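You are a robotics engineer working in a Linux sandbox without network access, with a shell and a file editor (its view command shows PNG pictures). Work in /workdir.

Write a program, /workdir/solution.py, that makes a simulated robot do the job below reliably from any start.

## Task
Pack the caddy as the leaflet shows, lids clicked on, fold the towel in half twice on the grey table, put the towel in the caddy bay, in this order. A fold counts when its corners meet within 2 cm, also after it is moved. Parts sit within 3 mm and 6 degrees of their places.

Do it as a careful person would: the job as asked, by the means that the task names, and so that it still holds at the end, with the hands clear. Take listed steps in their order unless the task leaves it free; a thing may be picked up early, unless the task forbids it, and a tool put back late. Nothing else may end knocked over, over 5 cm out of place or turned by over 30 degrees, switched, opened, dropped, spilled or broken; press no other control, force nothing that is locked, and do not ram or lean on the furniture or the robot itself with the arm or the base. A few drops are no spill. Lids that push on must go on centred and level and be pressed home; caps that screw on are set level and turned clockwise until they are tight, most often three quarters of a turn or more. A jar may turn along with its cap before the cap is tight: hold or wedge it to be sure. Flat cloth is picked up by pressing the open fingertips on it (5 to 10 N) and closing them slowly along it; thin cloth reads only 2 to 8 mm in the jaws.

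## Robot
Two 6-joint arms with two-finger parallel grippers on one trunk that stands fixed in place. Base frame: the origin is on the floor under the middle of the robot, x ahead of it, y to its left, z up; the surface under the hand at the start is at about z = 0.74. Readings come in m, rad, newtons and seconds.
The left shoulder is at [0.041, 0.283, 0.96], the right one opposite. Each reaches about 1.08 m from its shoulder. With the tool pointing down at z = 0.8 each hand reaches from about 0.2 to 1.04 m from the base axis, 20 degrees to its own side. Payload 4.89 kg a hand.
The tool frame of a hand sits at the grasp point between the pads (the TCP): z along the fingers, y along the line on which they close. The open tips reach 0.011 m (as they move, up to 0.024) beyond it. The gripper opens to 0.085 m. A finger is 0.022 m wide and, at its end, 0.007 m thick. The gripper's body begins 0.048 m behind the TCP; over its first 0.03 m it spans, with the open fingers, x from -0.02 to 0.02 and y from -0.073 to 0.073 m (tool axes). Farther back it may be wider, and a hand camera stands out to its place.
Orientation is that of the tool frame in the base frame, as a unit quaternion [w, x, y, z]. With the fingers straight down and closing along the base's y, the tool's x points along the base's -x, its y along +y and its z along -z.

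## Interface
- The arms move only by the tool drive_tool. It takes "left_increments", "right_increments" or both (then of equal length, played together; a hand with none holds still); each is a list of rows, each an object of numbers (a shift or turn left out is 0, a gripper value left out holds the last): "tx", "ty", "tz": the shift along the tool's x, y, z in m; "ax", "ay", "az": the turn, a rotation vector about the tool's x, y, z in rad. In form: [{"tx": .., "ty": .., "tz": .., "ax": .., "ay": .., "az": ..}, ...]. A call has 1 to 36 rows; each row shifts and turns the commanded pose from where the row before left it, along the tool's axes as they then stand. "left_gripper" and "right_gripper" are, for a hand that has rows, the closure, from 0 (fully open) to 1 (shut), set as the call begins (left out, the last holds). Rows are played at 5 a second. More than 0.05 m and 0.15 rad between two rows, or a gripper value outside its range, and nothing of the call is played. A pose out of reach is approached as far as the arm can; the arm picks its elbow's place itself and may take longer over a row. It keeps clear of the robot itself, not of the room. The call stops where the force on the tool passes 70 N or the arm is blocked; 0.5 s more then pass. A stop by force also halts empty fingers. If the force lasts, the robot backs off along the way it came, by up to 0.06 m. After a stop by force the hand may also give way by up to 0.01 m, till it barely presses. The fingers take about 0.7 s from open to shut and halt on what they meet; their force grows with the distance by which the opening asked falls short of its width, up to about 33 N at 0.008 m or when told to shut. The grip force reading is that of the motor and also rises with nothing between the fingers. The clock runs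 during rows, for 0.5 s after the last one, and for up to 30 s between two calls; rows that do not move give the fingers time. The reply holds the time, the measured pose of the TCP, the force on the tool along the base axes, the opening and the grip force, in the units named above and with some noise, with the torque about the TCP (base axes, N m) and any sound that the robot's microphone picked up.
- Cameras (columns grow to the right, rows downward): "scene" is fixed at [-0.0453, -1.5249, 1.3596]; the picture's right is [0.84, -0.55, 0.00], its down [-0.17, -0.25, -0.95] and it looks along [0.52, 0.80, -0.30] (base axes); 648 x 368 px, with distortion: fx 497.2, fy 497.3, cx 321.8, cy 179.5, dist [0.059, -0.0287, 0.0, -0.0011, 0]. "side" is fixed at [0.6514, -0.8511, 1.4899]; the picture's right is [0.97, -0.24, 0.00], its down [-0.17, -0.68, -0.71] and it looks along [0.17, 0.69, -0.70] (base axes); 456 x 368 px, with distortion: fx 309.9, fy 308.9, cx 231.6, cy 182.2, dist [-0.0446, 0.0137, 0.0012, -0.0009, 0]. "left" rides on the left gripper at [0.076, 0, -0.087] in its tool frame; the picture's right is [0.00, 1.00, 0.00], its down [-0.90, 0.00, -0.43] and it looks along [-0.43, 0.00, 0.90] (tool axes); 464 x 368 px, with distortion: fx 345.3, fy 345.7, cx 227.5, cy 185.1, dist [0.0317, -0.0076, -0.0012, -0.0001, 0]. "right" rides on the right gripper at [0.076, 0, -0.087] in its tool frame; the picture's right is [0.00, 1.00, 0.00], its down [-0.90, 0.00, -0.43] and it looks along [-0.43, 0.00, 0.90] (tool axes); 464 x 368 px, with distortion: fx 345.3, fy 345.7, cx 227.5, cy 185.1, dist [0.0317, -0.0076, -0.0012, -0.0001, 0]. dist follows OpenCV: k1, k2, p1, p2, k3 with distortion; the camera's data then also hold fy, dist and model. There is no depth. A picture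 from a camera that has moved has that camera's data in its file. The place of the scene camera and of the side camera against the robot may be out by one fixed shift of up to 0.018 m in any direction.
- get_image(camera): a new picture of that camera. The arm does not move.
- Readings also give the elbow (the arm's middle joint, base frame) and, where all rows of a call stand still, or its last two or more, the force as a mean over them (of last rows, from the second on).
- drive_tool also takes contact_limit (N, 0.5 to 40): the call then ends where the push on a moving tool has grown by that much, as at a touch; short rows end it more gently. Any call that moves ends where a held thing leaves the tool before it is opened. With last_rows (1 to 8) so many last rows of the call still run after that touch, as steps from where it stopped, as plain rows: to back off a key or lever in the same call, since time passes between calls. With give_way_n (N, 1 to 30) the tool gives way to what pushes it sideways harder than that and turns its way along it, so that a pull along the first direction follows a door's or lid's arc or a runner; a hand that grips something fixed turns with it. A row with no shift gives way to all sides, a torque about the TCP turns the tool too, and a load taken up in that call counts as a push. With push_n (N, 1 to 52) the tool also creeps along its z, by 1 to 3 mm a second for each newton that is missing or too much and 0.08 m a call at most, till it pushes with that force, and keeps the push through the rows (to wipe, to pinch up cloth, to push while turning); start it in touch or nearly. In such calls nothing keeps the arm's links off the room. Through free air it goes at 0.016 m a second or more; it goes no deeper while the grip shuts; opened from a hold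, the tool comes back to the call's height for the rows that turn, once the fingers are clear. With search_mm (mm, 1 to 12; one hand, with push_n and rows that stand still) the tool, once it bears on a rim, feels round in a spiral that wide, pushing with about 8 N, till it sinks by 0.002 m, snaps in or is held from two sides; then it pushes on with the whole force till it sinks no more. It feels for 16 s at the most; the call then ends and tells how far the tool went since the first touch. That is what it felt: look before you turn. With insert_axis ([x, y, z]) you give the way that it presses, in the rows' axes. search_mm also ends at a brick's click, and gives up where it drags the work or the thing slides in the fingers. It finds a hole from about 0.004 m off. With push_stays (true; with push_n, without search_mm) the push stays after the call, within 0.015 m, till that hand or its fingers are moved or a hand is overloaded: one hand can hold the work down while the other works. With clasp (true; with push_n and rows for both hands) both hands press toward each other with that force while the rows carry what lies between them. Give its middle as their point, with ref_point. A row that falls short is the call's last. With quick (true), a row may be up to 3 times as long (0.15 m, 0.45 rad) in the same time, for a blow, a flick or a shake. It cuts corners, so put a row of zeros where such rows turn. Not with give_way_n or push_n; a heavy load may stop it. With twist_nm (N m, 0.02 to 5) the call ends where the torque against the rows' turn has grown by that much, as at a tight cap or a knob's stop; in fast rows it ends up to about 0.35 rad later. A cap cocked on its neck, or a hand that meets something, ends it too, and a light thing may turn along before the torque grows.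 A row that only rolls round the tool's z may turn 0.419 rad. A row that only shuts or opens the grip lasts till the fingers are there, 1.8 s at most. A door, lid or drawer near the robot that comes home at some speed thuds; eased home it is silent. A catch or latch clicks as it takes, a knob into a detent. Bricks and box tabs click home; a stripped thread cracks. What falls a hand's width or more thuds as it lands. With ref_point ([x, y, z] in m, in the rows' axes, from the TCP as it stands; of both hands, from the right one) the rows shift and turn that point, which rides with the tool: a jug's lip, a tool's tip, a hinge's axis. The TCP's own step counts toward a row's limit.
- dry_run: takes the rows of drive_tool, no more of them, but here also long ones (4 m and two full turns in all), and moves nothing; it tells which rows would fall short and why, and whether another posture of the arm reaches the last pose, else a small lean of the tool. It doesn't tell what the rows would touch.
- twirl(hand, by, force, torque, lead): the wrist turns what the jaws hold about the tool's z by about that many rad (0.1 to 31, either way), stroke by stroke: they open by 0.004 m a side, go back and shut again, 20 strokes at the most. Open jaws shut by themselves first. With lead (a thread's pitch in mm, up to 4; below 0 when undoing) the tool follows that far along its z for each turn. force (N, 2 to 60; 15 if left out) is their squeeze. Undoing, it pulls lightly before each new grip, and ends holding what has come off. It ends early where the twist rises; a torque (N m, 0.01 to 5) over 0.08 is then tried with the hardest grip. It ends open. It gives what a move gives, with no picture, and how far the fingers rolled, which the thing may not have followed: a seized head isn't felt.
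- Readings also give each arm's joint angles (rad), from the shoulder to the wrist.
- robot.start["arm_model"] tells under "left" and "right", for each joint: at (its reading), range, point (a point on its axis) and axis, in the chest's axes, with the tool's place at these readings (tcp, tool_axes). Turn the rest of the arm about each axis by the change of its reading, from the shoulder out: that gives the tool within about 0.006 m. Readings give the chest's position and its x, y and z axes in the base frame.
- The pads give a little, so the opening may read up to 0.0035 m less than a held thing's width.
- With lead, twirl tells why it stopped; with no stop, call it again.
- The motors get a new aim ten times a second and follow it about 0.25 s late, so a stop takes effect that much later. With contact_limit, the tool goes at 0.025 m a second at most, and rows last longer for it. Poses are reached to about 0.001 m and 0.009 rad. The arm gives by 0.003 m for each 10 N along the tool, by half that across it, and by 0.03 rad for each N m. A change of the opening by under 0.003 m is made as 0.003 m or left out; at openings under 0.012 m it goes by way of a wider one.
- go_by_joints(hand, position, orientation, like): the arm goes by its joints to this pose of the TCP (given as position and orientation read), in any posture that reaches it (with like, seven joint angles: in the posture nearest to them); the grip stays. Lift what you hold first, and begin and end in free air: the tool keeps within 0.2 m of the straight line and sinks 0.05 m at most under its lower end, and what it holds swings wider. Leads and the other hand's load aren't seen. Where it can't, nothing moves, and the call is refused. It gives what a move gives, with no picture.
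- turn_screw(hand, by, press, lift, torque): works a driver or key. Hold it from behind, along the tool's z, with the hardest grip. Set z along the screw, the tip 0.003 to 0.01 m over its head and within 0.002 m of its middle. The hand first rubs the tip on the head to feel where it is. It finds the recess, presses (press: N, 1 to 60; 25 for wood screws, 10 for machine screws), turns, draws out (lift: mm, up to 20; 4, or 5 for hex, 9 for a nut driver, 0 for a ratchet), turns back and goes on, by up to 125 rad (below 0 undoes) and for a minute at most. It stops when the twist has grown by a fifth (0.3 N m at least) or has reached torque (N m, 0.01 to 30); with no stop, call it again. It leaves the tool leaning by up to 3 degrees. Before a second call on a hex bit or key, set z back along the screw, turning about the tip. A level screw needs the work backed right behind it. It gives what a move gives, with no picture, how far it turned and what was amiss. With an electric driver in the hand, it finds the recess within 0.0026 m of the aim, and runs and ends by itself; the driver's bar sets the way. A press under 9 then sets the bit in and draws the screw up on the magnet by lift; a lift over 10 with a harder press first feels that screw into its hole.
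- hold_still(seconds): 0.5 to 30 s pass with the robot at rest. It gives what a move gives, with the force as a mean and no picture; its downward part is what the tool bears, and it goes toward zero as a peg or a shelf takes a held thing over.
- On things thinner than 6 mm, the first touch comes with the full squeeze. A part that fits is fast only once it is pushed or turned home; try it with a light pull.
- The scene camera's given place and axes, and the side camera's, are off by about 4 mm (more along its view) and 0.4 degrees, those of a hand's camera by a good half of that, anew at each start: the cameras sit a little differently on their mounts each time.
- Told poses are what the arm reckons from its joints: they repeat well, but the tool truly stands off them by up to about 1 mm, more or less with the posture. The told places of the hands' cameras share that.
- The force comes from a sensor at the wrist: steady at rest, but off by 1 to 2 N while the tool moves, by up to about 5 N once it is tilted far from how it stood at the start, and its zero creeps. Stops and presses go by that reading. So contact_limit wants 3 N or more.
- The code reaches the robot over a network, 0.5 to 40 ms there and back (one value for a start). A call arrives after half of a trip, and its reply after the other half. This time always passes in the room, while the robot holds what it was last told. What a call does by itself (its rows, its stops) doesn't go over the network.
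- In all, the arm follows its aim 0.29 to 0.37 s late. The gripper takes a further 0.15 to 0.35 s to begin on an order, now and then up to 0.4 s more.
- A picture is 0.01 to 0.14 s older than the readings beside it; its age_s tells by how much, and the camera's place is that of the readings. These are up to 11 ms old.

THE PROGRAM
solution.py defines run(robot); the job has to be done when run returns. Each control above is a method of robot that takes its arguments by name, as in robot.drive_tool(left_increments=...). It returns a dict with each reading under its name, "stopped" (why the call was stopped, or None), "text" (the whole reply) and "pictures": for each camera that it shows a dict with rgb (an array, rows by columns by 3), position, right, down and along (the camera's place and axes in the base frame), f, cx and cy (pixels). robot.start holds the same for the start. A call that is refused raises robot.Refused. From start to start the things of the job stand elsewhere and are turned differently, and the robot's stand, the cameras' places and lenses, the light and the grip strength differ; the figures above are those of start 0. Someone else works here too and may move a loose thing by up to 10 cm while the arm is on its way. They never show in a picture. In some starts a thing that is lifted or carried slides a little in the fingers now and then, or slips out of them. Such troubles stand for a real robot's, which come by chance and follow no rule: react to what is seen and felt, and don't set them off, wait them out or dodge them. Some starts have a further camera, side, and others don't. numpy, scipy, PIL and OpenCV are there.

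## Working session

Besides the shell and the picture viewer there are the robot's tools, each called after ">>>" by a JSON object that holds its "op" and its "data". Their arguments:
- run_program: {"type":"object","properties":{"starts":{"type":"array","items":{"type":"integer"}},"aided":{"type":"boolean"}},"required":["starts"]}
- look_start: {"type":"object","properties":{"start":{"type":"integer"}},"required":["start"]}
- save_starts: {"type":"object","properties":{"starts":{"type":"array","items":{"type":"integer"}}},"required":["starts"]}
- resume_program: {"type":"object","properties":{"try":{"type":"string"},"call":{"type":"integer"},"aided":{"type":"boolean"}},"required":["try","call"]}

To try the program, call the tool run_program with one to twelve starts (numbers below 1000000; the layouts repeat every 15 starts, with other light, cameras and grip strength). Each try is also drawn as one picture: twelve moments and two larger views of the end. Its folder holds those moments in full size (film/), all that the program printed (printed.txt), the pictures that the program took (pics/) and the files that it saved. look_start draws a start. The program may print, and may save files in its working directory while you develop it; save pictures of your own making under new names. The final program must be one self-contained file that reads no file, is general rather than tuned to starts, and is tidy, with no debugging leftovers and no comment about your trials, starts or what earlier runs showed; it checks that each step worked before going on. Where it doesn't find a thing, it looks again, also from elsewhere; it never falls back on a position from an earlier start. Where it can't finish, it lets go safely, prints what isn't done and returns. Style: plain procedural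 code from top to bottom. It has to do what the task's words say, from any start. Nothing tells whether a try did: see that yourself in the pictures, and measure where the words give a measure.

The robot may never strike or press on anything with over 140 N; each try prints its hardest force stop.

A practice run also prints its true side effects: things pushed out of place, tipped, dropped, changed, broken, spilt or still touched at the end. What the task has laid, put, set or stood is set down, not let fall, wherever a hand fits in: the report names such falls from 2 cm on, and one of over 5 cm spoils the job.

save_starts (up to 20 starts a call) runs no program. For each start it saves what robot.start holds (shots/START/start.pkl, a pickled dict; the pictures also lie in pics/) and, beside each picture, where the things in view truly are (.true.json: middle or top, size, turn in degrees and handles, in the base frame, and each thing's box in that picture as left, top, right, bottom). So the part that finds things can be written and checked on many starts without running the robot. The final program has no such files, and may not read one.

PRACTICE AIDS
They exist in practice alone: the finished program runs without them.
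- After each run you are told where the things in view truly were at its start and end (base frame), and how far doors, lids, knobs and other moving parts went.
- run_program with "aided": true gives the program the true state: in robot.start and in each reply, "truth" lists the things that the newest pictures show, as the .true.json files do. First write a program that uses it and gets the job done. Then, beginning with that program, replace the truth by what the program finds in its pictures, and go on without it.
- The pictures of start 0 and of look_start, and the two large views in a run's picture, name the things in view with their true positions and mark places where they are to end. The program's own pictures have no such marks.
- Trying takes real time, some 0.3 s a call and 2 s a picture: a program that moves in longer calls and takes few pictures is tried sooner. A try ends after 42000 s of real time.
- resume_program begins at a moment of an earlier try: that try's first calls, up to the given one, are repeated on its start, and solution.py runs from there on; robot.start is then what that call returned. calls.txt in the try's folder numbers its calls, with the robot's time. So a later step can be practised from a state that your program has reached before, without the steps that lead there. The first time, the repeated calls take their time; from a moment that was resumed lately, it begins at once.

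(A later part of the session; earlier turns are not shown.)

>>> {"op": "run_program", "data": {"starts": [0,1,2,3,4,5,6,7,8,9,10,11], "aided": true}}

```text
start 0: the program ran to its end; ended at 606 s after 348 calls; force stops 0; side effects: tc towel is still touched; picture: runs/007_start0/film.png
truly, at the start (base frame, m): training caddy middle [0.761, -0.401, 0.77], turned -96.0 degrees; caddy divider middle [0.965, -0.324, 0.782], turned -90.0 degrees; caddy divider middle [0.965, -0.36, 0.782], turned -90.0 degrees; caddy divider middle [0.965, -0.396, 0.782], turned -90.0 degrees; black stopwatch middle [0.979, -0.491, 0.75], turned 51.0 degrees; sports bottle middle [0.974, -0.049, 0.81], turned -85.0 degrees; sports bottle middle [0.888, 0.075, 0.81], turned -27.0 degrees; sports bottle middle [0.688, -0.097, 0.81], turned 63.0 degrees; sports bottle middle [0.865, -0.153, 0.81], turned 165.0 degrees; bottle lid middle [0.695, 0.067, 0.757], turned -177.0 degrees; bottle lid middle [0.953, -0.162, 0.757], turned 137.0 degrees; bottle lid middle [0.793, 0.036, 0.757], turned -35.0 degrees; bottle lid middle [0.786, -0.068, 0.757], turned 29.0 degrees; towel middle [0.829, 0.267, 0.755], its own corners [[0.889, 0.351, 0.743], [0.908, 0.199, 0.743], [0.805, 0.199, 0.796], [0.671, 0.371, 0.743]], 42% lying open; grey table top [0.945, -0.125, 0.74], turned -90.0 degrees; caddy bay top [0.73, -0.37, 0.744], turned -96.0 degrees
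truly, at the end (base frame, m): training caddy middle [0.761, -0.4, 0.77], turned -96.0 degrees; caddy divider middle [0.865, -0.316, 0.782], turned -97.0 degrees; caddy divider middle [0.858, -0.383, 0.782], turned -96.0 degrees; caddy divider middle [0.85, -0.451, 0.782], turned -97.0 degrees; black stopwatch middle [0.686, -0.528, 0.754], turned -96.0 degrees; sports bottle middle [0.871, -0.281, 0.814], turned -106.0 degrees; sports bottle middle [0.862, -0.351, 0.814], turned -58.0 degrees; sports bottle middle [0.856, -0.417, 0.814], turned 39.0 degrees; sports bottle middle [0.846, -0.485, 0.814], turned 149.0 degrees; bottle lid middle [0.871, -0.281, 0.889], turned 148.0 degrees; bottle lid middle [0.862, -0.351, 0.889], turned 123.0 degrees; bottle lid middle [0.856, -0.417, 0.889], turned -64.0 degrees; bottle lid middle [0.846, -0.485, 0.889], turned 8.0 degrees; towel middle [0.834, 0.276, 0.754], its own corners [[0.89, 0.35, 0.743], [0.935, 0.209, 0.743], [0.803, 0.234, 0.784], [0.672, 0.386, 0.743]], 44% lying open; grey table top [0.945, -0.125, 0.74], turned -90.0 degrees; caddy bay top [0.73, -0.369, 0.744], turned -96.0 degrees
Not done: what the hand held slipped out of the fingers

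start 1: the program ran to its end; ended at 586 s after 334 calls; force stops 0; side effects: tc towel is still touched; picture: runs/007_start1/film.png
truly, at the start (base frame, m): training caddy middle [0.761, -0.446, 0.77], turned -94.0 degrees; caddy divider middle [0.965, -0.374, 0.782], turned -90.0 degrees; caddy divider middle [0.965, -0.41, 0.782], turned -90.0 degrees; caddy divider middle [0.965, -0.446, 0.782], turned -90.0 degrees; black stopwatch middle [0.991, -0.564, 0.75], turned 61.0 degrees; sports bottle middle [1.068, 0.045, 0.81], turned -91.0 degrees; sports bottle middle [1.016, -0.297, 0.81], turned 11.0 degrees; sports bottle middle [0.755, 0.022, 0.81], turned 39.0 degrees; sports bottle middle [0.969, -0.03, 0.81], turned -19.0 degrees; bottle lid middle [0.688, -0.177, 0.757], turned 40.0 degrees; bottle lid middle [0.868, -0.135, 0.757], turned -15.0 degrees; bottle lid middle [0.775, -0.079, 0.757], turned 149.0 degrees; bottle lid middle [0.83, -0.22, 0.757], turned -128.0 degrees; towel middle [0.798, 0.245, 0.756], its own corners [[0.873, 0.335, 0.746], [0.881, 0.179, 0.743], [0.746, 0.131, 0.762], [0.642, 0.351, 0.743]], 42% lying open; grey table top [0.945, -0.175, 0.74], turned -90.0 degrees; caddy bay top [0.73, -0.416, 0.744], turned -94.0 degrees
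truly, at the end (base frame, m): training caddy middle [0.761, -0.446, 0.77], turned -94.0 degrees; caddy divider middle [0.863, -0.357, 0.782], turned -94.0 degrees; caddy divider middle [0.857, -0.426, 0.782], turned -95.0 degrees; caddy divider middle [0.853, -0.493, 0.782], turned -94.0 degrees; black stopwatch middle [0.691, -0.576, 0.754], turned -94.0 degrees; sports bottle middle [0.867, -0.322, 0.814], turned -112.0 degrees; sports bottle middle [0.859, -0.39, 0.814], turned 7.0 degrees; sports bottle middle [0.856, -0.459, 0.814], turned 11.0 degrees; sports bottle middle [0.851, -0.527, 0.814], turned -39.0 degrees; bottle lid middle [0.867, -0.322, 0.889], turned 25.0 degrees; bottle lid middle [0.859, -0.39, 0.889], turned -53.0 degrees; bottle lid middle [0.856, -0.459, 0.889], turned -139.0 degrees; bottle lid middle [0.851, -0.527, 0.889], turned -92.0 degrees; towel middle [0.755, -0.108, 0.773], its own corners [[0.692, -0.17, 0.743], [0.887, -0.18, 0.769], [0.658, -0.214, 0.771], [0.719, -0.001, 0.743]], 29% lying open; grey table top [0.945, -0.175, 0.74], turned -90.0 degrees; caddy bay top [0.729, -0.416, 0.744], turned -94.0 degrees
Not done: what the hand held slipped out of the fingers

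start 2: the program ran to its end; ended at 511 s after 307 calls; force stops 0; side effects: none; picture: runs/007_start2/film.png
truly, at the start (base frame, m): training caddy middle [0.769, -0.433, 0.77], turned -94.0 degrees; caddy divider middle [0.965, -0.324, 0.782], turned -90.0 degrees; caddy divider middle [0.965, -0.36, 0.782], turned -90.0 degrees; caddy divider middle [0.965, -0.396, 0.782], turned -90.0 degrees; black stopwatch middle [0.969, -0.593, 0.75], turned -96.0 degrees; sports bottle middle [0.823, 0.06, 0.81], turned 23.0 degrees; sports bottle middle [0.989, -0.078, 0.81], turned 22.0 degrees; sports bottle middle [0.656, -0.039, 0.81], turned -32.0 degrees; sports bottle middle [1.054, 0.056, 0.81], turned 107.0 degrees; bottle lid middle [0.668, 0.046, 0.757], turned 158.0 degrees; bottle lid middle [0.77, -0.057, 0.757], turned -74.0 degrees; bottle lid middle [0.918, -0.17, 0.757], turned -143.0 degrees; bottle lid middle [0.69, -0.134, 0.757], turned -141.0 degrees; towel middle [0.854, 0.268, 0.756], its own corners [[0.921, 0.364, 0.743], [0.934, 0.206, 0.743], [0.834, 0.229, 0.787], [0.688, 0.36, 0.743]], 41% lying open; grey table top [0.945, -0.125, 0.74], turned -90.0 degrees; caddy bay top [0.737, -0.403, 0.744], turned -94.0 degrees
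truly, at the end (base frame, m): training caddy middle [0.768, -0.432, 0.77], turned -94.0 degrees; caddy divider middle [0.869, -0.343, 0.782], turned -94.0 degrees; caddy divider middle [0.865, -0.411, 0.782], turned -94.0 degrees; caddy divider middle [0.859, -0.48, 0.782], turned -94.0 degrees; black stopwatch middle [0.699, -0.564, 0.754], turned -94.0 degrees; sports bottle middle [0.873, -0.309, 0.814], turned -5.0 degrees; sports bottle middle [0.868, -0.376, 0.814], turned 5.0 degrees; sports bottle middle [0.863, -0.444, 0.814], turned -58.0 degrees; sports bottle middle [0.859, -0.512, 0.814], turned 81.0 degrees; bottle lid middle [0.873, -0.309, 0.889], turned 126.0 degrees; bottle lid middle [0.868, -0.376, 0.889], turned -96.0 degrees; bottle lid middle [0.863, -0.444, 0.889], turned -157.0 degrees; bottle lid middle [0.859, -0.512, 0.889], turned 99.0 degrees; towel middle [0.852, 0.27, 0.755], its own corners [[0.921, 0.364, 0.743], [0.934, 0.206, 0.743], [0.824, 0.235, 0.784], [0.689, 0.377, 0.743]], 43% lying open; grey table top [0.945, -0.125, 0.74], turned -90.0 degrees; caddy bay top [0.736, -0.403, 0.744], turned -94.0 degrees
Not done: what the hand held slipped out of the fingers

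start 3: the program crashed; ended at 392 s after 237 calls; force stops 0; side effects: tc lid orange is still touched; picture: runs/007_start3/film.png
truly, at the start (base frame, m): training caddy middle [0.77, -0.474, 0.77], turned -87.0 degrees; caddy divider middle [0.965, -0.374, 0.782], turned -90.0 degrees; caddy divider middle [0.965, -0.41, 0.782], turned -90.0 degrees; caddy divider middle [0.965, -0.446, 0.782], turned -90.0 degrees; black stopwatch middle [0.973, -0.537, 0.75], turned 8.0 degrees; sports bottle middle [0.858, -0.23, 0.81], turned 112.0 degrees; sports bottle middle [1.034, 0.133, 0.81], turned 106.0 degrees; sports bottle middle [0.951, -0.067, 0.81], turned -102.0 degrees; sports bottle middle [0.956, -0.201, 0.81], turned -54.0 degrees; bottle lid middle [0.831, -0.035, 0.757], turned -54.0 degrees; bottle lid middle [0.725, -0.146, 0.757], turned -106.0 degrees; bottle lid middle [0.737, -0.227, 0.757], turned -169.0 degrees; bottle lid middle [0.691, -0.051, 0.757], turned -165.0 degrees; towel middle [0.816, 0.233, 0.756], its own corners [[0.888, 0.33, 0.744], [0.895, 0.172, 0.743], [0.808, 0.181, 0.785], [0.65, 0.316, 0.743]], 40% lying open; grey table top [0.945, -0.175, 0.74], turned -90.0 degrees; caddy bay top [0.735, -0.448, 0.744], turned -87.0 degrees
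truly, at the end (base frame, m): training caddy middle [0.77, -0.475, 0.77], turned -87.0 degrees; caddy divider middle [0.86, -0.375, 0.782], turned -87.0 degrees; caddy divider middle [0.863, -0.443, 0.782], turned -87.0 degrees; caddy divider middle [0.866, -0.511, 0.782], turned -87.0 degrees; black stopwatch middle [0.973, -0.537, 0.75], turned 8.0 degrees; sports bottle middle [0.86, -0.341, 0.814], turned 111.0 degrees; sports bottle middle [0.863, -0.41, 0.814], turned 79.0 degrees; sports bottle middle [0.866, -0.478, 0.814], turned -113.0 degrees; sports bottle middle [0.959, -0.292, 0.773], turned -15.0 degrees; bottle lid middle [0.86, -0.341, 0.889], turned -68.0 degrees; bottle lid middle [0.725, -0.146, 0.757], turned -106.0 degrees; bottle lid middle [0.737, -0.227, 0.757], turned -169.0 degrees; bottle lid middle [0.69, -0.051, 0.757], turned -166.0 degrees; towel middle [0.816, 0.233, 0.756], its own corners [[0.888, 0.33, 0.744], [0.895, 0.172, 0.743], [0.808, 0.181, 0.785], [0.65, 0.316, 0.743]], 40% lying open; grey table top [0.945, -0.175, 0.74], turned -90.0 degrees; caddy bay top [0.735, -0.449, 0.744], turned -87.0 degrees
Traceback (most recent call last):
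  File "solution.py", line 1414, in run
    try: _run(_R(robot))
         ~~~~^^^^^^^^^^^
  File "solution.py", line 1355, in run
    pack()
    ~~~~^^
  File "solution.py", line 1411, in pack
    _pack(); print('PACKED')
    ~~~~~^^
  File "solution.py", line 1206, in pack
    attempt(stow_next, "lid", click_lid)
    ~~~~~~~^^^^^^^^^^^^^^^^^^^^^^^^^^^^^
  File "solution.py", line 1420, in attempt
    try: return _att(step,*a,tries=3)
                ~~~~^^^^^^^^^^^^^^^^^
  File "solution.py", line 1182, in attempt
    return step(*arguments)
  File "solution.py", line 1160, in stow_next
    step(min(seen, key=lambda thing: plan_grasp(thing)[0])[1])
    ~~~~^^^^^^^^^^^^^^^^^^^^^^^^^^^^^^^^^^^^^^^^^^^^^^^^^^^^^^
  File "solution.py", line 1101, in click_lid
    carry(on_bottle(0.02))
          ~~~~~~~~~^^^^^^
  File "solution.py", line 1098, in on_bottle
    mouth = compartment(colour, state["mouth"][colour])
                                ~~~~~~~~~~~~~~^^^^^^^^
KeyError: 'orange'

start 4: the program ran to its end; ended at 605 s after 372 calls; force stops 0; side effects: tc towel is still touched; picture: runs/007_start4/film.png
truly, at the start (base frame, m): training caddy middle [0.77, -0.477, 0.77], turned -90.0 degrees; caddy divider middle [0.965, -0.424, 0.782], turned -90.0 degrees; caddy divider middle [0.965, -0.46, 0.782], turned -90.0 degrees; caddy divider middle [0.965, -0.496, 0.782], turned -90.0 degrees; black stopwatch middle [0.9, -0.753, 0.75], turned -17.0 degrees; sports bottle middle [0.914, -0.262, 0.81], turned -102.0 degrees; sports bottle middle [0.927, 0.035, 0.81], turned -37.0 degrees; sports bottle middle [1.006, -0.258, 0.81], turned 91.0 degrees; sports bottle middle [0.946, -0.065, 0.81], turned 97.0 degrees; bottle lid middle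 [0.69, -0.228, 0.757], turned 74.0 degrees; bottle lid middle [0.664, -0.039, 0.757], turned -147.0 degrees; bottle lid middle [0.849, -0.073, 0.757], turned -64.0 degrees; bottle lid middle [0.798, -0.201, 0.757], turned 117.0 degrees; towel middle [0.789, 0.163, 0.756], its own corners [[0.856, 0.258, 0.744], [0.876, 0.099, 0.743], [0.751, 0.114, 0.81], [0.619, 0.255, 0.743]], 42% lying open; grey table top [0.945, -0.225, 0.74], turned -90.0 degrees; caddy bay top [0.736, -0.449, 0.744], turned -90.0 degrees
truly, at the end (base frame, m): training caddy middle [0.77, -0.477, 0.77], turned -90.0 degrees; caddy divider middle [0.865, -0.381, 0.782], turned -90.0 degrees; caddy divider middle [0.865, -0.45, 0.782], turned -90.0 degrees; caddy divider middle [0.865, -0.517, 0.782], turned -90.0 degrees; black stopwatch middle [0.711, -0.613, 0.754], turned -90.0 degrees; sports bottle middle [0.864, -0.346, 0.814], turned -105.0 degrees; sports bottle middle [0.865, -0.414, 0.814], turned -60.0 degrees; sports bottle middle [0.864, -0.483, 0.814], turned 90.0 degrees; sports bottle middle [0.866, -0.55, 0.814], turned 83.0 degrees; bottle lid middle [0.864, -0.346, 0.889], turned 70.0 degrees; bottle lid middle [0.865, -0.414, 0.889], turned -170.0 degrees; bottle lid middle [0.864, -0.483, 0.889], turned -78.0 degrees; bottle lid middle [0.866, -0.55, 0.889], turned 111.0 degrees; towel middle [0.768, 0.162, 0.752], its own corners [[0.708, 0.07, 0.794], [0.701, 0.11, 0.742], [0.763, 0.227, 0.741], [0.76, 0.207, 0.748]], 33% lying open; grey table top [0.945, -0.225, 0.74], turned -90.0 degrees; caddy bay top [0.736, -0.449, 0.744], turned -90.0 degrees
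Not done: the right hand fell short of its goal

start 5: the program ran to its end; ended at 630 s after 401 calls; force stops 0; side effects: none; picture: runs/007_start5/film.png
truly, at the start (base frame, m): training caddy middle [0.775, -0.338, 0.77], turned -90.0 degrees; caddy divider middle [0.965, -0.274, 0.782], turned -90.0 degrees; caddy divider middle [0.965, -0.31, 0.782], turned -90.0 degrees; caddy divider middle [0.965, -0.346, 0.782], turned -90.0 degrees; black stopwatch middle [0.81, -0.577, 0.75], turned 104.0 degrees; sports bottle middle [0.992, -0.093, 0.81], turned -69.0 degrees; sports bottle middle [0.966, 0.038, 0.81], turned -141.0 degrees; sports bottle middle [0.867, -0.088, 0.81], turned 94.0 degrees; sports bottle middle [0.706, -0.121, 0.81], turned 110.0 degrees; bottle lid middle [0.917, 0.169, 0.757], turned -11.0 degrees; bottle lid middle [0.67, 0.022, 0.757], turned 123.0 degrees; bottle lid middle [0.837, 0.047, 0.757], turned -20.0 degrees; bottle lid middle [0.78, -0.032, 0.757], turned 0.0 degrees; towel middle [0.795, 0.348, 0.756], its own corners [[0.863, 0.45, 0.744], [0.872, 0.287, 0.743], [0.744, 0.201, 0.743], [0.622, 0.431, 0.743]], 44% lying open; grey table top [0.945, -0.075, 0.74], turned -90.0 degrees; caddy bay top [0.741, -0.31, 0.744], turned -90.0 degrees
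truly, at the end (base frame, m): training caddy middle [0.774, -0.338, 0.77], turned -90.0 degrees; caddy divider middle [0.868, -0.242, 0.782], turned -90.0 degrees; caddy divider middle [0.868, -0.31, 0.782], turned -90.0 degrees; caddy divider middle [0.869, -0.378, 0.782], turned -90.0 degrees; black stopwatch middle [0.714, -0.474, 0.754], turned -90.0 degrees; sports bottle middle [0.869, -0.208, 0.814], turned -80.0 degrees; sports bottle middle [0.87, -0.275, 0.814], turned -161.0 degrees; sports bottle middle [0.869, -0.344, 0.814], turned 80.0 degrees; sports bottle middle [0.869, -0.411, 0.814], turned 96.0 degrees; bottle lid middle [0.869, -0.208, 0.889], turned -42.0 degrees; bottle lid middle [0.87, -0.275, 0.889], turned 97.0 degrees; bottle lid middle [0.869, -0.344, 0.889], turned -42.0 degrees; bottle lid middle [0.869, -0.411, 0.889], turned -20.0 degrees; towel middle [0.813, 0.353, 0.753], its own corners [[0.879, 0.452, 0.743], [0.93, 0.298, 0.743], [0.678, 0.183, 0.743], [0.618, 0.443, 0.743]], 57% lying open; grey table top [0.945, -0.075, 0.74], turned -90.0 degrees; caddy bay top [0.74, -0.31, 0.744], turned -90.0 degrees
Not done: the left hand fell short of its goal

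start 6: the program ran to its end; ended at 567 s after 377 calls; force stops 0; side effects: none; picture: runs/007_start6/film.png
truly, at the start (base frame, m): training caddy middle [0.772, -0.348, 0.77], turned -94.0 degrees; caddy divider middle [0.965, -0.274, 0.782], turned -90.0 degrees; caddy divider middle [0.965, -0.31, 0.782], turned -90.0 degrees; caddy divider middle [0.965, -0.346, 0.782], turned -90.0 degrees; black stopwatch middle [0.953, -0.59, 0.75], turned -3.0 degrees; sports bottle middle [1.012, 0.07, 0.81], turned -44.0 degrees; sports bottle middle [0.914, -0.092, 0.81], turned 47.0 degrees; sports bottle middle [0.979, -0.201, 0.81], turned 172.0 degrees; sports bottle middle [0.688, 0.011, 0.81], turned 40.0 degrees; bottle lid middle [0.724, 0.114, 0.757], turned -177.0 degrees; bottle lid middle [0.793, -0.117, 0.757], turned -37.0 degrees; bottle lid middle [0.775, -0.014, 0.757], turned 73.0 degrees; bottle lid middle [0.676, -0.087, 0.757], turned -128.0 degrees; towel middle [0.806, 0.329, 0.756], its own corners [[0.876, 0.424, 0.743], [0.89, 0.267, 0.742], [0.762, 0.206, 0.76], [0.639, 0.424, 0.743]], 43% lying open; grey table top [0.945, -0.075, 0.74], turned -90.0 degrees; caddy bay top [0.74, -0.318, 0.744], turned -94.0 degrees
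truly, at the end (base frame, m): training caddy middle [0.772, -0.347, 0.77], turned -94.0 degrees; caddy divider middle [0.873, -0.259, 0.782], turned -94.0 degrees; caddy divider middle [0.869, -0.326, 0.782], turned -94.0 degrees; caddy divider middle [0.865, -0.394, 0.782], turned -94.0 degrees; black stopwatch middle [0.704, -0.479, 0.754], turned -93.0 degrees; sports bottle middle [0.875, -0.225, 0.814], turned -74.0 degrees; sports bottle middle [0.871, -0.292, 0.814], turned 32.0 degrees; sports bottle middle [0.869, -0.361, 0.814], turned 164.0 degrees; sports bottle middle [0.862, -0.428, 0.814], turned 12.0 degrees; bottle lid middle [0.875, -0.225, 0.889], turned 150.0 degrees; bottle lid middle [0.871, -0.292, 0.889], turned -68.0 degrees; bottle lid middle [0.869, -0.361, 0.889], turned 49.0 degrees; bottle lid middle [0.862, -0.428, 0.889], turned -165.0 degrees; towel middle [0.801, 0.33, 0.755], its own corners [[0.876, 0.424, 0.743], [0.89, 0.267, 0.742], [0.706, 0.187, 0.743], [0.637, 0.442, 0.743]], 48% lying open; grey table top [0.945, -0.075, 0.74], turned -90.0 degrees; caddy bay top [0.74, -0.318, 0.744], turned -94.0 degrees
Not done: what the hand held slipped out of the fingers

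start 7: the program ran to its end; ended at 589 s after 370 calls; force stops 0; side effects: none; picture: runs/007_start7/film.png
truly, at the start (base frame, m): training caddy middle [0.775, -0.387, 0.77], turned -90.0 degrees; caddy divider middle [0.965, -0.324, 0.782], turned -90.0 degrees; caddy divider middle [0.965, -0.36, 0.782], turned -90.0 degrees; caddy divider middle [0.965, -0.396, 0.782], turned -90.0 degrees; black stopwatch middle [0.981, -0.551, 0.75], turned 24.0 degrees; sports bottle middle [0.862, -0.067, 0.81], turned -95.0 degrees; sports bottle middle [0.851, 0.055, 0.81], turned 44.0 degrees; sports bottle middle [0.785, -0.167, 0.81], turned -14.0 degrees; sports bottle middle [1.007, -0.167, 0.81], turned -51.0 degrees; bottle lid middle [0.705, -0.159, 0.757], turned 174.0 degrees; bottle lid middle [0.972, -0.04, 0.757], turned 36.0 degrees; bottle lid middle [0.725, 0.085, 0.757], turned 111.0 degrees; bottle lid middle [0.721, -0.075, 0.757], turned -37.0 degrees; towel middle [0.804, 0.278, 0.756], its own corners [[0.889, 0.358, 0.743], [0.885, 0.196, 0.743], [0.785, 0.249, 0.786], [0.656, 0.398, 0.743]], 39% lying open; grey table top [0.945, -0.125, 0.74], turned -90.0 degrees; caddy bay top [0.741, -0.36, 0.744], turned -90.0 degrees
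truly, at the end (base frame, m): training caddy middle [0.774, -0.39, 0.77], turned -90.0 degrees; caddy divider middle [0.869, -0.295, 0.782], turned -90.0 degrees; caddy divider middle [0.869, -0.363, 0.782], turned -90.0 degrees; caddy divider middle [0.869, -0.431, 0.782], turned -91.0 degrees; black stopwatch middle [0.713, -0.525, 0.754], turned -90.0 degrees; sports bottle middle [0.871, -0.261, 0.814], turned -110.0 degrees; sports bottle middle [0.871, -0.328, 0.814], turned 21.0 degrees; sports bottle middle [0.87, -0.398, 0.814], turned -24.0 degrees; sports bottle middle [0.87, -0.464, 0.814], turned -58.0 degrees; bottle lid middle [0.871, -0.261, 0.889], turned 133.0 degrees; bottle lid middle [0.871, -0.328, 0.889], turned 21.0 degrees; bottle lid middle [0.87, -0.398, 0.889], turned 81.0 degrees; bottle lid middle [0.87, -0.464, 0.889], turned -54.0 degrees; towel middle [0.733, -0.092, 0.753], its own corners [[0.658, -0.113, 0.748], [0.768, -0.138, 0.764], [0.616, -0.18, 0.743], [0.554, -0.07, 0.699]], 36% lying open; grey table top [0.945, -0.125, 0.74], turned -90.0 degrees; caddy bay top [0.74, -0.362, 0.744], turned -90.0 degrees
Not done: the left hand fell short of its goal

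start 8: the program ran to its end; ended at 584 s after 393 calls; force stops 0; side effects: none; picture: runs/007_start8/film.png
truly, at the start (base frame, m): training caddy middle [0.758, -0.419, 0.77], turned -94.0 degrees; caddy divider middle [0.965, -0.374, 0.782], turned -90.0 degrees; caddy divider middle [0.965, -0.41, 0.782], turned -90.0 degrees; caddy divider middle [0.965, -0.446, 0.782], turned -90.0 degrees; black stopwatch middle [0.969, -0.577, 0.75], turned -159.0 degrees; sports bottle middle [1.054, -0.116, 0.81], turned 69.0 degrees; sports bottle middle [0.78, -0.167, 0.81], turned 89.0 degrees; sports bottle middle [0.988, -0.225, 0.81], turned -112.0 degrees; sports bottle middle [0.814, 0.048, 0.81], turned -127.0 degrees; bottle lid middle [1.032, -0.007, 0.757], turned 54.0 degrees; bottle lid middle [0.912, -0.074, 0.757], turned 152.0 degrees; bottle lid middle [0.712, -0.088, 0.757], turned -63.0 degrees; bottle lid middle [0.657, -0.198, 0.757], turned 26.0 degrees; towel middle [0.79, 0.216, 0.757], its own corners [[0.853, 0.314, 0.743], [0.873, 0.16, 0.742], [0.771, 0.123, 0.783], [0.618, 0.298, 0.743]], 41% lying open; grey table top [0.945, -0.175, 0.74], turned -90.0 degrees; caddy bay top [0.726, -0.389, 0.744], turned -94.0 degrees
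truly, at the end (base frame, m): training caddy middle [0.759, -0.418, 0.77], turned -94.0 degrees; caddy divider middle [0.861, -0.33, 0.782], turned -94.0 degrees; caddy divider middle [0.856, -0.398, 0.782], turned -94.0 degrees; caddy divider middle [0.851, -0.465, 0.782], turned -94.0 degrees; black stopwatch middle [0.69, -0.551, 0.754], turned -94.0 degrees; sports bottle middle [0.862, -0.297, 0.814], turned 58.0 degrees; sports bottle middle [0.859, -0.363, 0.814], turned 75.0 degrees; sports bottle middle [0.855, -0.432, 0.814], turned -120.0 degrees; sports bottle middle [0.85, -0.499, 0.814], turned -151.0 degrees; bottle lid middle [0.862, -0.297, 0.889], turned 26.0 degrees; bottle lid middle [0.859, -0.363, 0.889], turned 135.0 degrees; bottle lid middle [0.855, -0.432, 0.889], turned -88.0 degrees; bottle lid middle [0.85, -0.499, 0.889], turned 73.0 degrees; towel middle [0.785, 0.216, 0.756], its own corners [[0.853, 0.314, 0.743], [0.873, 0.16, 0.742], [0.733, 0.086, 0.761], [0.609, 0.309, 0.743]], 44% lying open; grey table top [0.945, -0.175, 0.74], turned -90.0 degrees; caddy bay top [0.727, -0.389, 0.744], turned -94.0 degrees
Not done: what the hand held slipped out of the fingers

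start 9: the program ran to its end; ended at 560 s after 354 calls; force stops 0; side effects: none; picture: runs/007_start9/film.png
truly, at the start (base frame, m): training caddy middle [0.75, -0.524, 0.77], turned -89.0 degrees; caddy divider middle [0.965, -0.424, 0.782], turned -90.0 degrees; caddy divider middle [0.965, -0.46, 0.782], turned -90.0 degrees; caddy divider middle [0.965, -0.496, 0.782], turned -90.0 degrees; black stopwatch middle [0.886, -0.768, 0.75], turned 74.0 degrees; sports bottle middle [0.857, -0.064, 0.81], turned 41.0 degrees; sports bottle middle [0.923, -0.272, 0.81], turned -129.0 degrees; sports bottle middle [0.995, -0.119, 0.81], turned -101.0 degrees; sports bottle middle [1.016, 0.011, 0.81], turned -29.0 degrees; bottle lid middle [0.723, -0.012, 0.757], turned -169.0 degrees; bottle lid middle [0.73, -0.138, 0.757], turned 172.0 degrees; bottle lid middle [0.823, -0.276, 0.757], turned -6.0 degrees; bottle lid middle [0.652, -0.223, 0.757], turned -81.0 degrees; towel middle [0.788, 0.179, 0.757], its own corners [[0.855, 0.273, 0.744], [0.87, 0.116, 0.742], [0.766, 0.089, 0.79], [0.622, 0.268, 0.743]], 41% lying open; caddy bay top [0.716, -0.497, 0.744], turned -89.0 degrees
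truly, at the end (base frame, m): training caddy middle [0.75, -0.525, 0.77], turned -89.0 degrees; caddy divider middle [0.844, -0.429, 0.782], turned -89.0 degrees; caddy divider middle [0.845, -0.497, 0.782], turned -89.0 degrees; caddy divider middle [0.846, -0.565, 0.782], turned -89.0 degrees; black stopwatch middle [0.693, -0.661, 0.754], turned -89.0 degrees; sports bottle middle [0.844, -0.396, 0.814], turned 28.0 degrees; sports bottle middle [0.846, -0.463, 0.814], turned -129.0 degrees; sports bottle middle [0.847, -0.532, 0.814], turned -109.0 degrees; sports bottle middle [0.847, -0.601, 0.814], turned -44.0 degrees; bottle lid middle [0.844, -0.396, 0.889], turned 156.0 degrees; bottle lid middle [0.846, -0.463, 0.889], turned 161.0 degrees; bottle lid middle [0.847, -0.532, 0.889], turned -3.0 degrees; bottle lid middle [0.847, -0.601, 0.889], turned -85.0 degrees; towel middle [0.769, 0.18, 0.755], its own corners [[0.855, 0.273, 0.743], [0.87, 0.116, 0.742], [0.627, 0.032, 0.743], [0.613, 0.306, 0.743]], 51% lying open; caddy bay top [0.716, -0.498, 0.744], turned -89.0 degrees
Not done: what the hand held slipped out of the fingers

start 10: the program ran to its end; ended at 631 s after 366 calls; force stops 0; side effects: none; picture: runs/007_start10/film.png
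truly, at the start (base frame, m): training caddy middle [0.764, -0.369, 0.77], turned -91.0 degrees; caddy divider middle [0.965, -0.274, 0.782], turned -90.0 degrees; caddy divider middle [0.965, -0.31, 0.782], turned -90.0 degrees; caddy divider middle [0.965, -0.346, 0.782], turned -90.0 degrees; black stopwatch middle [0.961, -0.438, 0.75], turned -22.0 degrees; sports bottle middle [0.864, -0.087, 0.81], turned 76.0 degrees; sports bottle middle [0.869, 0.178, 0.81], turned -94.0 degrees; sports bottle middle [1.033, 0.131, 0.81], turned 143.0 degrees; sports bottle middle [0.851, 0.008, 0.81], turned -10.0 degrees; bottle lid middle [0.733, -0.129, 0.757], turned 131.0 degrees; bottle lid middle [0.732, 0.019, 0.757], turned -66.0 degrees; bottle lid middle [0.952, -0.117, 0.757], turned -127.0 degrees; bottle lid middle [0.967, 0.042, 0.757], turned -169.0 degrees; towel middle [0.797, 0.349, 0.756], its own corners [[0.842, 0.454, 0.743], [0.896, 0.293, 0.743], [0.783, 0.316, 0.778], [0.61, 0.401, 0.743]], 42% lying open; grey table top [0.945, -0.075, 0.74], turned -90.0 degrees; caddy bay top [0.731, -0.341, 0.744], turned -91.0 degrees
truly, at the end (base frame, m): training caddy middle [0.763, -0.369, 0.77], turned -91.0 degrees; caddy divider middle [0.859, -0.275, 0.782], turned -91.0 degrees; caddy divider middle [0.859, -0.343, 0.782], turned -91.0 degrees; caddy divider middle [0.857, -0.411, 0.782], turned -92.0 degrees; black stopwatch middle [0.7, -0.504, 0.754], turned -91.0 degrees; sports bottle middle [0.861, -0.24, 0.814], turned 60.0 degrees; sports bottle middle [0.86, -0.309, 0.814], turned -124.0 degrees; sports bottle middle [0.859, -0.377, 0.814], turned 113.0 degrees; sports bottle middle [0.857, -0.444, 0.814], turned -32.0 degrees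; bottle lid middle [0.861, -0.24, 0.889], turned 117.0 degrees; bottle lid middle [0.86, -0.309, 0.889], turned -91.0 degrees; bottle lid middle [0.859, -0.377, 0.889], turned -138.0 degrees; bottle lid middle [0.857, -0.444, 0.889], turned 167.0 degrees; towel middle [0.793, 0.349, 0.755], its own corners [[0.842, 0.454, 0.743], [0.896, 0.293, 0.743], [0.768, 0.315, 0.782], [0.601, 0.409, 0.743]], 44% lying open; grey table top [0.945, -0.075, 0.74], turned -90.0 degrees; caddy bay top [0.73, -0.341, 0.744], turned -91.0 degrees
Not done: the right hand fell short of its goal

start 11: the program ran to its end; ended at 521 s after 338 calls; force stops 0; side effects: none; picture: runs/007_start11/film.png
truly, at the start (base frame, m): training caddy middle [0.778, -0.333, 0.77], turned -88.0 degrees; caddy divider middle [0.965, -0.224, 0.782], turned -90.0 degrees; caddy divider middle [0.965, -0.26, 0.782], turned -90.0 degrees; caddy divider middle [0.965, -0.296, 0.782], turned -90.0 degrees; black stopwatch middle [0.886, -0.586, 0.75], turned -71.0 degrees; sports bottle middle [0.977, -0.112, 0.81], turned -65.0 degrees; sports bottle middle [0.662, 0.051, 0.81], turned -147.0 degrees; sports bottle middle [0.831, 0.045, 0.81], turned -83.0 degrees; sports bottle middle [0.963, 0.119, 0.81], turned -25.0 degrees; bottle lid middle [0.842, 0.18, 0.757], turned 168.0 degrees; bottle lid middle [0.788, -0.094, 0.757], turned -141.0 degrees; bottle lid middle [0.693, 0.184, 0.757], turned -128.0 degrees; bottle lid middle [0.879, -0.054, 0.757], turned 169.0 degrees; towel middle [0.835, 0.397, 0.757], its own corners [[0.86, 0.486, 0.743], [0.942, 0.344, 0.746], [0.829, 0.284, 0.783], [0.651, 0.443, 0.743]], 40% lying open; grey table top [0.945, -0.025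, 0.74], turned -90.0 degrees; caddy bay top [0.743, -0.307, 0.744], turned -88.0 degrees
truly, at the end (base frame, m): training caddy middle [0.778, -0.333, 0.77], turned -88.0 degrees; caddy divider middle [0.869, -0.234, 0.782], turned -88.0 degrees; caddy divider middle [0.871, -0.302, 0.782], turned -88.0 degrees; caddy divider middle [0.873, -0.37, 0.782], turned -88.0 degrees; black stopwatch middle [0.723, -0.472, 0.754], turned -88.0 degrees; sports bottle middle [0.868, -0.202, 0.814], turned -73.0 degrees; sports bottle middle [0.871, -0.267, 0.814], turned -175.0 degrees; sports bottle middle [0.873, -0.336, 0.814], turned -104.0 degrees; sports bottle middle [0.877, -0.405, 0.814], turned -48.0 degrees; bottle lid middle [0.868, -0.202, 0.889], turned 138.0 degrees; bottle lid middle [0.871, -0.267, 0.89], turned -153.0 degrees; bottle lid middle [0.873, -0.336, 0.889], turned -161.0 degrees; bottle lid middle [0.877, -0.405, 0.889], turned 156.0 degrees; towel middle [0.831, 0.395, 0.756], its own corners [[0.86, 0.486, 0.743], [0.942, 0.344, 0.746], [0.811, 0.264, 0.76], [0.647, 0.451, 0.743]], 41% lying open; grey table top [0.945, -0.025, 0.74], turned -90.0 degrees; caddy bay top [0.743, -0.307, 0.744], turned -88.0 degrees
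Not done: what the hand held slipped out of the fingers
```

```bash
cd /workdir; for s in 0 1 2 3 4 5 6 7 8 9 10 11; do echo "== $s"; sed '/PACKED/,$d' runs/007_start$s/log.txt | grep -E 'Trying|GAVE|NO SNAP|thud|leant|divider top|blocked' | cut -c1-170; done
```

```text
== 0
[ 349.9 c207] Trying again: missed the orange lid
[ 501.1 c294] Trying again: the stopwatch doesn't go into its pocket
== 1
[ 222.9 c133] Trying again: the red bottle isn't where it was seen
== 2
[  91.3 c57] divider top -0.0008
== 3
[ 157.6 c95] Trying again: what the hand held slipped out of the fingers
[ 295.9 c175] Trying again: can't find a bottle
[ 315.9 c189] Trying again: can't find a bottle
[ 335.8 c203] Trying again: can't find a bottle
[ 339.6 c206] GAVE UP gave up after several tries
== 4
[ 307.9 c186] Trying again: what the hand held slipped out of the fingers
[ 435.8 c257] Trying again: can't find a lid
[ 443.5 c265] Trying again: can't find a lid
[ 451.3 c273] Trying again: can't find a lid
[ 454.7 c276] GAVE UP gave up after several tries
== 5
[ 422.4 c258] Trying again: what the hand held slipped out of the fingers
[ 443.5 c276] Trying again: can't find a lid
[ 450.8 c284] Trying again: can't find a lid
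[ 455.6 c289] GAVE UP gave up after several tries
[ 474.9 c301] Trying again: the caddy isn't where it was seen
[ 509.4 c324] Trying again: the black stopwatch isn't where it was seen
== 6
[ 305.8 c184] Trying again: what the hand held slipped out of the fingers
[ 351.0 c212] Trying again: what the hand held slipped out of the fingers
[ 420.4 c254] Trying again: what the hand held slipped out of the fingers
[ 425.6 c260] Trying again: can't find a lid
[ 430.7 c266] Trying again: can't find a lid
[ 449.4 c281] GAVE UP gave up after several tries
[ 451.7 c284] Trying again: can't find a lid
[ 456.8 c290] Trying again: can't find a lid
[ 462.0 c296] Trying again: can't find a lid
[ 465.0 c299] GAVE UP gave up after several tries
[ 467.1 c302] Trying again: can't find a lid
[ 488.1 c320] Trying again: can't find a lid
[ 493.2 c326] Trying again: can't find a lid
[ 511.8 c341] GAVE UP gave up after several tries
== 7
[  39.2 c27] Trying again: what the hand held slipped out of the fingers
[ 334.1 c204] Trying again: what the hand held slipped out of the fingers
[ 440.1 c274] Trying again: can't find a lid
[ 447.4 c282] Trying again: can't find a lid
[ 454.6 c290] Trying again: can't find a lid
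[ 459.6 c295] GAVE UP gave up after several tries
== 8
[ 122.8 c79] divider top 0.0004
[ 286.3 c180] Trying again: what the hand held slipped out of the fingers
[ 335.9 c208] Trying again: what the hand held slipped out of the fingers
[ 449.3 c280] Trying again: what the hand held slipped out of the fingers
[ 456.1 c288] Trying again: can't find a lid
[ 464.0 c296] Trying again: can't find a lid
[ 469.5 c301] GAVE UP gave up after several tries
[ 471.9 c304] Trying again: can't find a lid
[ 477.0 c310] Trying again: can't find a lid
[ 484.0 c318] Trying again: can't find a lid
[ 488.5 c323] GAVE UP gave up after several tries
[ 491.6 c326] Trying again: can't find a lid
[ 500.1 c334] Trying again: can't find a lid
[ 507.1 c342] Trying again: can't find a lid
[ 512.5 c347] GAVE UP gave up after several tries
== 9
[ 410.4 c253] Trying again: what the hand held slipped out of the fingers
[ 449.8 c279] Trying again: can't find a lid
[ 457.6 c287] Trying again: can't find a lid
[ 465.3 c295] Trying again: can't find a lid
[ 470.5 c300] GAVE UP gave up after several tries
[ 490.0 c309] Trying again: the caddy isn't where it was seen
== 10
[ 487.2 c276] Trying again: the right hand fell short of its goal
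[ 494.6 c284] Trying again: can't find a lid
[ 502.4 c292] Trying again: can't find a lid
[ 507.3 c297] GAVE UP gave up after several tries
[ 554.1 c322] Trying again: what the hand held slipped out of the fingers
== 11
[ 341.3 c214] Trying again: what the hand held slipped out of the fingers
[ 446.4 c281] Trying again: can't find a lid
[ 453.6 c289] Trying again: can't find a lid
[ 460.5 c297] Trying again: can't find a lid
[ 465.0 c302] GAVE UP gave up after several tries
```

```bash
cd /workdir; for s in 0 1 4 5 7 10 11; do echo "== $s"; sed -n '/PACKED/,$p' runs/007_start$s/log.txt | cut -c1-260; done
```

```text
== 0
[ 540.8 c321] PACKED
[ 540.8 c321] layout 0 ym 0.0887
[ 547.2 c325] heap [[0.889, 0.351, 0.743], [0.908, 0.199, 0.743], [0.805, 0.199, 0.796], [0.671, 0.371, 0.743]] open 0.4200 top 0.7960 {}
[ 552.7 c327] pressed [([0.7014, 0.351, 0.7436], [-0.8, 0.2, 7.0])]
[ 564.6 c333] pinched [(0.0, [0.7022, 0.3509, 0.7435])]
[ 572.0 c337] hang1 [[0.889, 0.351, 0.743], [0.908, 0.199, 0.743], [0.803, 0.224, 0.787], [0.672, 0.386, 0.743]] open 0.4300 top 0.7950 {}
[ 579.6 c341] laid1 [[0.889, 0.351, 0.743], [0.908, 0.199, 0.743], [0.803, 0.224, 0.787], [0.672, 0.386, 0.743]] open 0.4300 top 0.7950 {}
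[ 586.5 c343] pressed [([0.8939, 0.2238, 0.754], [-0.1, 0.5, 3.0])]
[ 605.5 c348]    ! wait<pinch<do_towel ['stopped in row 2 (right hand): the held thing left the tool; the commanded pose is now the measured one']
[ 605.5 c348] Not done: what the hand held slipped out of the fingers
[ 605.5 c348] wall 2154.8898
== 1
[ 488.6 c280] PACKED
[ 488.6 c280] layout 1 ym 0.0800
[ 495.2 c284] heap [[0.873, 0.335, 0.746], [0.881, 0.179, 0.743], [0.746, 0.131, 0.762], [0.642, 0.351, 0.743]] open 0.4200 top 0.7990 {}
[ 500.6 c286] pressed [([0.6708, 0.331, 0.7438], [-0.1, -0.7, 5.5])]
[ 512.4 c292] pinched [(0.0, [0.6709, 0.3309, 0.7434])]
[ 520.2 c296] hang1 [[0.873, 0.335, 0.746], [0.881, 0.179, 0.743], [0.651, 0.098, 0.743], [0.637, 0.367, 0.743]] open 0.5000 top 0.7990 {}
[ 527.6 c300] laid1 [[0.873, 0.335, 0.746], [0.881, 0.179, 0.743], [0.651, 0.098, 0.743], [0.637, 0.367, 0.743]] open 0.5000 top 0.7990 {}
[ 534.4 c302] pressed [([0.863, 0.2, 0.755], [-1.2, -0.7, 5.6])]
[ 546.0 c308] pinched [(0.0075, [0.8669, 0.2025, 0.7495])]
[ 550.8 c311] forces [([-0.5, -0.4, 0.8], 0.0), ([-0.6, -0.5, -0.1], 0.0064)]
[ 550.8 c312] hang2 [[0.575, -0.127, 0.799], [0.55, -0.183, 0.999], [0.564, -0.14, 0.743], [0.646, 0.004, 0.743]] open 0.1800 top 1.0280 {}
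[ 555.4 c313] forces [([-0.5, 0.2, 1.1], 0.0), ([-3.0, -1.3, 10.1], 0.0068)]
[ 565.6 c322] laid2 [[0.692, -0.161, 0.743], [0.889, -0.174, 0.771], [0.593, -0.187, 0.743], [0.716, 0.007, 0.743]] open 0.3900 top 0.7920 {}
[ 572.6 c324] pressed [([0.7256, -0.0213, 0.7514], [-0.8, 0.1, 1.1]), ([0.7172, -0.142, 0.7487], [-1.0, -0.7, 5.8])]
[ 584.2 c331] pinched [(0.0016, [0.726, -0.0222, 0.743]), (0.006, [0.7173, -0.1418, 0.7475])]
[ 585.5 c334]    ! do_towel ['stopped in row 3 (left hand): the held thing left the tool; the commanded pose is now the measured one']
[ 585.5 c334] Not done: what the hand held slipped out of the fingers
[ 585.5 c334] wall 2395.0046
== 4
[ 483.1 c294] PACKED
[ 483.1 c294] layout 4 ym 0.0800
[ 489.5 c298] heap [[0.856, 0.258, 0.744], [0.876, 0.099, 0.743], [0.751, 0.114, 0.81], [0.619, 0.255, 0.743]] open 0.4200 top 0.8100 {}
[ 494.9 c300] pressed [([0.6508, 0.2385, 0.7438], [-1.9, 0.2, 5.7])]
[ 506.9 c306] pinched [(0.0, [0.651, 0.2385, 0.7436])]
[ 513.6 c310] hang1 [[0.856, 0.258, 0.744], [0.876, 0.099, 0.743], [0.744, 0.133, 0.794], [0.613, 0.267, 0.743]] open 0.4400 top 0.7950 {}
[ 521.1 c314] laid1 [[0.856, 0.258, 0.744], [0.876, 0.099, 0.743], [0.744, 0.133, 0.794], [0.613, 0.267, 0.743]] open 0.4400 top 0.7950 {}
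[ 527.6 c316] pressed [([0.8522, 0.1191, 0.7507], [0.5, -0.7, 2.7])]
[ 535.9 c322] pinched [(0.0045, [0.8535, 0.1206, 0.7481])]
[ 540.6 c325] forces [([0.1, -0.7, -0.1], 0.0), ([0.0, -0.6, 0.0], 0.0039)]
[ 540.6 c326] hang2 [[0.59, -0.165, 0.781], [0.52, -0.107, 0.924], [0.499, -0.082, 0.751], [0.716, -0.053, 0.743]] open 0.1900 top 1.0270 {}
[ 544.3 c327] forces [([-0.8, -0.5, -0.3], 0.0), ([-2.7, -1.2, 8.5], 0.0045)]
[ 553.7 c336] laid2 [[0.672, -0.234, 0.743], [0.773, -0.126, 0.77], [0.602, -0.031, 0.757], [0.781, -0.017, 0.743]] open 0.3800 top 0.7830 {}
[ 560.8 c338] pressed [([0.7736, -0.0453, 0.7497], [-0.8, -0.1, 6.8]), ([0.6894, -0.2085, 0.7433], [-1.1, -1.2, 5.9])]
[ 569.5 c345] pinched [(0.0045, [0.7726, -0.0453, 0.7489]), (0.0045, [0.6902, -0.2083, 0.7432])]
[ 574.3 c349] forces [([-0.2, -0.7, -0.6], 0.0045), ([0.7, -0.4, 0.1], 0.0045)]
[ 574.3 c350] hang3 [[0.551, -0.112, 1.044], [0.561, 0.095, 0.868], [0.603, 0.223, 0.901], [0.545, 0.172, 0.769]] open 0.1400 top 1.0540 {}
[ 578.2 c351] forces [([-1.3, -1.1, 1.1], 0.0045), ([0.0, 0.1, 1.1], 0.0045)]
[ 586.6 c360] flat [[0.887, -0.107, 0.749], [0.711, 0.096, 0.743], [0.75, 0.225, 0.743], [0.597, 0.16, 0.743]] open 0.5700 top 0.7740 {}
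[ 586.6 c360] variant 0 0.7854
[ 593.5 c362] pressed [([0.6088, 0.151, 0.7427], [-0.3, -0.9, 8.0]), ([0.8722, -0.0749, 0.7417], [0.9, -0.4, 7.0])]
[ 602.0 c369] pinched [(0.0039, [0.6095, 0.1507, 0.7426]), (0.0076, [0.8714, -0.0745, 0.7416])]
[ 605.4 c372] Not done: the right hand fell short of its goal
[ 605.4 c372] wall 2513.0867
== 5
[ 556.7 c358] PACKED
[ 556.7 c358] layout 5 ym 0.1364
[ 563.1 c362] heap [[0.863, 0.45, 0.744], [0.872, 0.287, 0.743], [0.744, 0.201, 0.743], [0.622, 0.431, 0.743]] open 0.4400 top 0.8010 {}
[ 568.6 c364] pressed [([0.6546, 0.4166, 0.7439], [-1.2, 0.1, 5.3])]
[ 580.4 c370] pinched [(0.0, [0.6554, 0.4163, 0.7435])]
[ 588.1 c374] hang1 [[0.863, 0.45, 0.744], [0.872, 0.287, 0.743], [0.681, 0.185, 0.743], [0.618, 0.442, 0.743]] open 0.4900 top 0.8000 {}
[ 595.7 c378] laid1 [[0.863, 0.45, 0.744], [0.872, 0.287, 0.743], [0.681, 0.185, 0.743], [0.618, 0.442, 0.743]] open 0.4900 top 0.8000 {}
[ 602.5 c380] pressed [([0.8571, 0.3092, 0.7563], [-0.5, -0.5, 2.1])]
[ 609.5 c386] pinched [(0.0, [0.8575, 0.3098, 0.7477])]
[ 614.5 c389] forces [([-0.3, 0.4, 0.9], 0.0), ([1.1, -0.9, -0.1], 0.0)]
[ 614.5 c390] hang2 [[0.871, 0.456, 0.743], [0.882, 0.298, 0.743], [0.678, 0.183, 0.743], [0.618, 0.442, 0.743]] open 0.5100 top 0.8000 {}
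[ 618.2 c391] forces [([-1.0, 0.4, 0.9], 0.0), ([1.3, -1.2, -0.1], 0.0)]
[ 626.2 c400] laid2 [[0.879, 0.452, 0.743], [0.93, 0.298, 0.743], [0.678, 0.183, 0.743], [0.618, 0.443, 0.743]] open 0.5700 top 0.7950 {}
[ 630.5 c401] Not done: the left hand fell short of its goal
[ 630.5 c401] wall 2052.5250
== 7
[ 510.5 c327] PACKED
[ 510.5 c327] layout 7 ym 0.0867
[ 516.7 c331] heap [[0.889, 0.358, 0.743], [0.885, 0.196, 0.743], [0.785, 0.249, 0.786], [0.656, 0.398, 0.743]] open 0.3900 top 0.7980 {}
[ 522.2 c333] pressed [([0.6826, 0.3756, 0.7433], [-1.8, 0.6, 7.6])]
[ 533.9 c339] pinched [(0.0, [0.6831, 0.3757, 0.7434])]
[ 541.9 c343] hang1 [[0.889, 0.358, 0.743], [0.885, 0.196, 0.743], [0.775, 0.256, 0.778], [0.652, 0.41, 0.743]] open 0.4100 top 0.7990 {}
[ 549.3 c347] laid1 [[0.889, 0.358, 0.743], [0.885, 0.196, 0.743], [0.775, 0.256, 0.778], [0.652, 0.41, 0.743]] open 0.4100 top 0.7990 {}
[ 556.3 c349] pressed [([0.8721, 0.2225, 0.751], [0.8, 1.8, 4.4])]
[ 569.4 c355] pinched [(0.0043, [0.8773, 0.2271, 0.7473])]
[ 574.1 c358] forces [([-0.5, 0.1, -0.2], 0.0), ([0.4, 2.0, -0.5], 0.0036)]
[ 574.1 c359] hang2 [[0.557, -0.084, 0.793], [0.538, -0.101, 0.911], [0.533, -0.131, 0.747], [0.649, 0.015, 0.743]] open 0.1800 top 1.0300 {}
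[ 577.8 c360] forces [([-0.3, 0.4, 0.0], 0.0), ([-1.7, 1.1, 3.6], 0.0036)]
[ 585.5 c369] laid2 [[0.658, -0.113, 0.748], [0.768, -0.138, 0.764], [0.616, -0.18, 0.743], [0.554, -0.07, 0.699]] open 0.3600 top 0.8120 {}
[ 588.6 c370] Not done: the left hand fell short of its goal
[ 588.6 c370] wall 2176.4300
== 10
[ 588.2 c345] PACKED
[ 588.2 c345] layout 10 ym 0.1083
[ 594.5 c349] heap [[0.842, 0.454, 0.743], [0.896, 0.293, 0.743], [0.783, 0.316, 0.778], [0.61, 0.401, 0.743]] open 0.4200 top 0.7960 {}
[ 600.0 c351] pressed [([0.6431, 0.39, 0.7434], [-1.1, 0.6, 7.9])]
[ 612.0 c357] pinched [(0.0, [0.6435, 0.3903, 0.7435])]
[ 619.7 c361] hang1 [[0.842, 0.454, 0.743], [0.896, 0.293, 0.743], [0.768, 0.315, 0.782], [0.601, 0.409, 0.743]] open 0.4400 top 0.7970 {}
[ 627.4 c365] laid1 [[0.842, 0.454, 0.743], [0.896, 0.293, 0.743], [0.768, 0.315, 0.782], [0.601, 0.409, 0.743]] open 0.4400 top 0.7970 {}
[ 631.3 c366] Not done: the right hand fell short of its goal
[ 631.3 c366] wall 2150.1147
== 11
[ 494.0 c323] PACKED
[ 494.0 c323] layout 11 ym 0.1466
[ 500.1 c327] heap [[0.86, 0.486, 0.743], [0.942, 0.344, 0.746], [0.829, 0.284, 0.783], [0.651, 0.443, 0.743]] open 0.4000 top 0.8000 {}
[ 505.4 c329] pressed [([0.6838, 0.434, 0.743], [-1.8, 0.3, 7.4])]
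[ 516.8 c335] pinched [(0.0022, [0.6846, 0.4345, 0.743])]
[ 520.6 c338]    ! move<do_towel ['stopped in row 3 (left hand): the held thing left the tool; the commanded pose is now the measured one']
[ 520.6 c338] Not done: what the hand held slipped out of the fingers
[ 520.6 c338] wall 1948.2140
```

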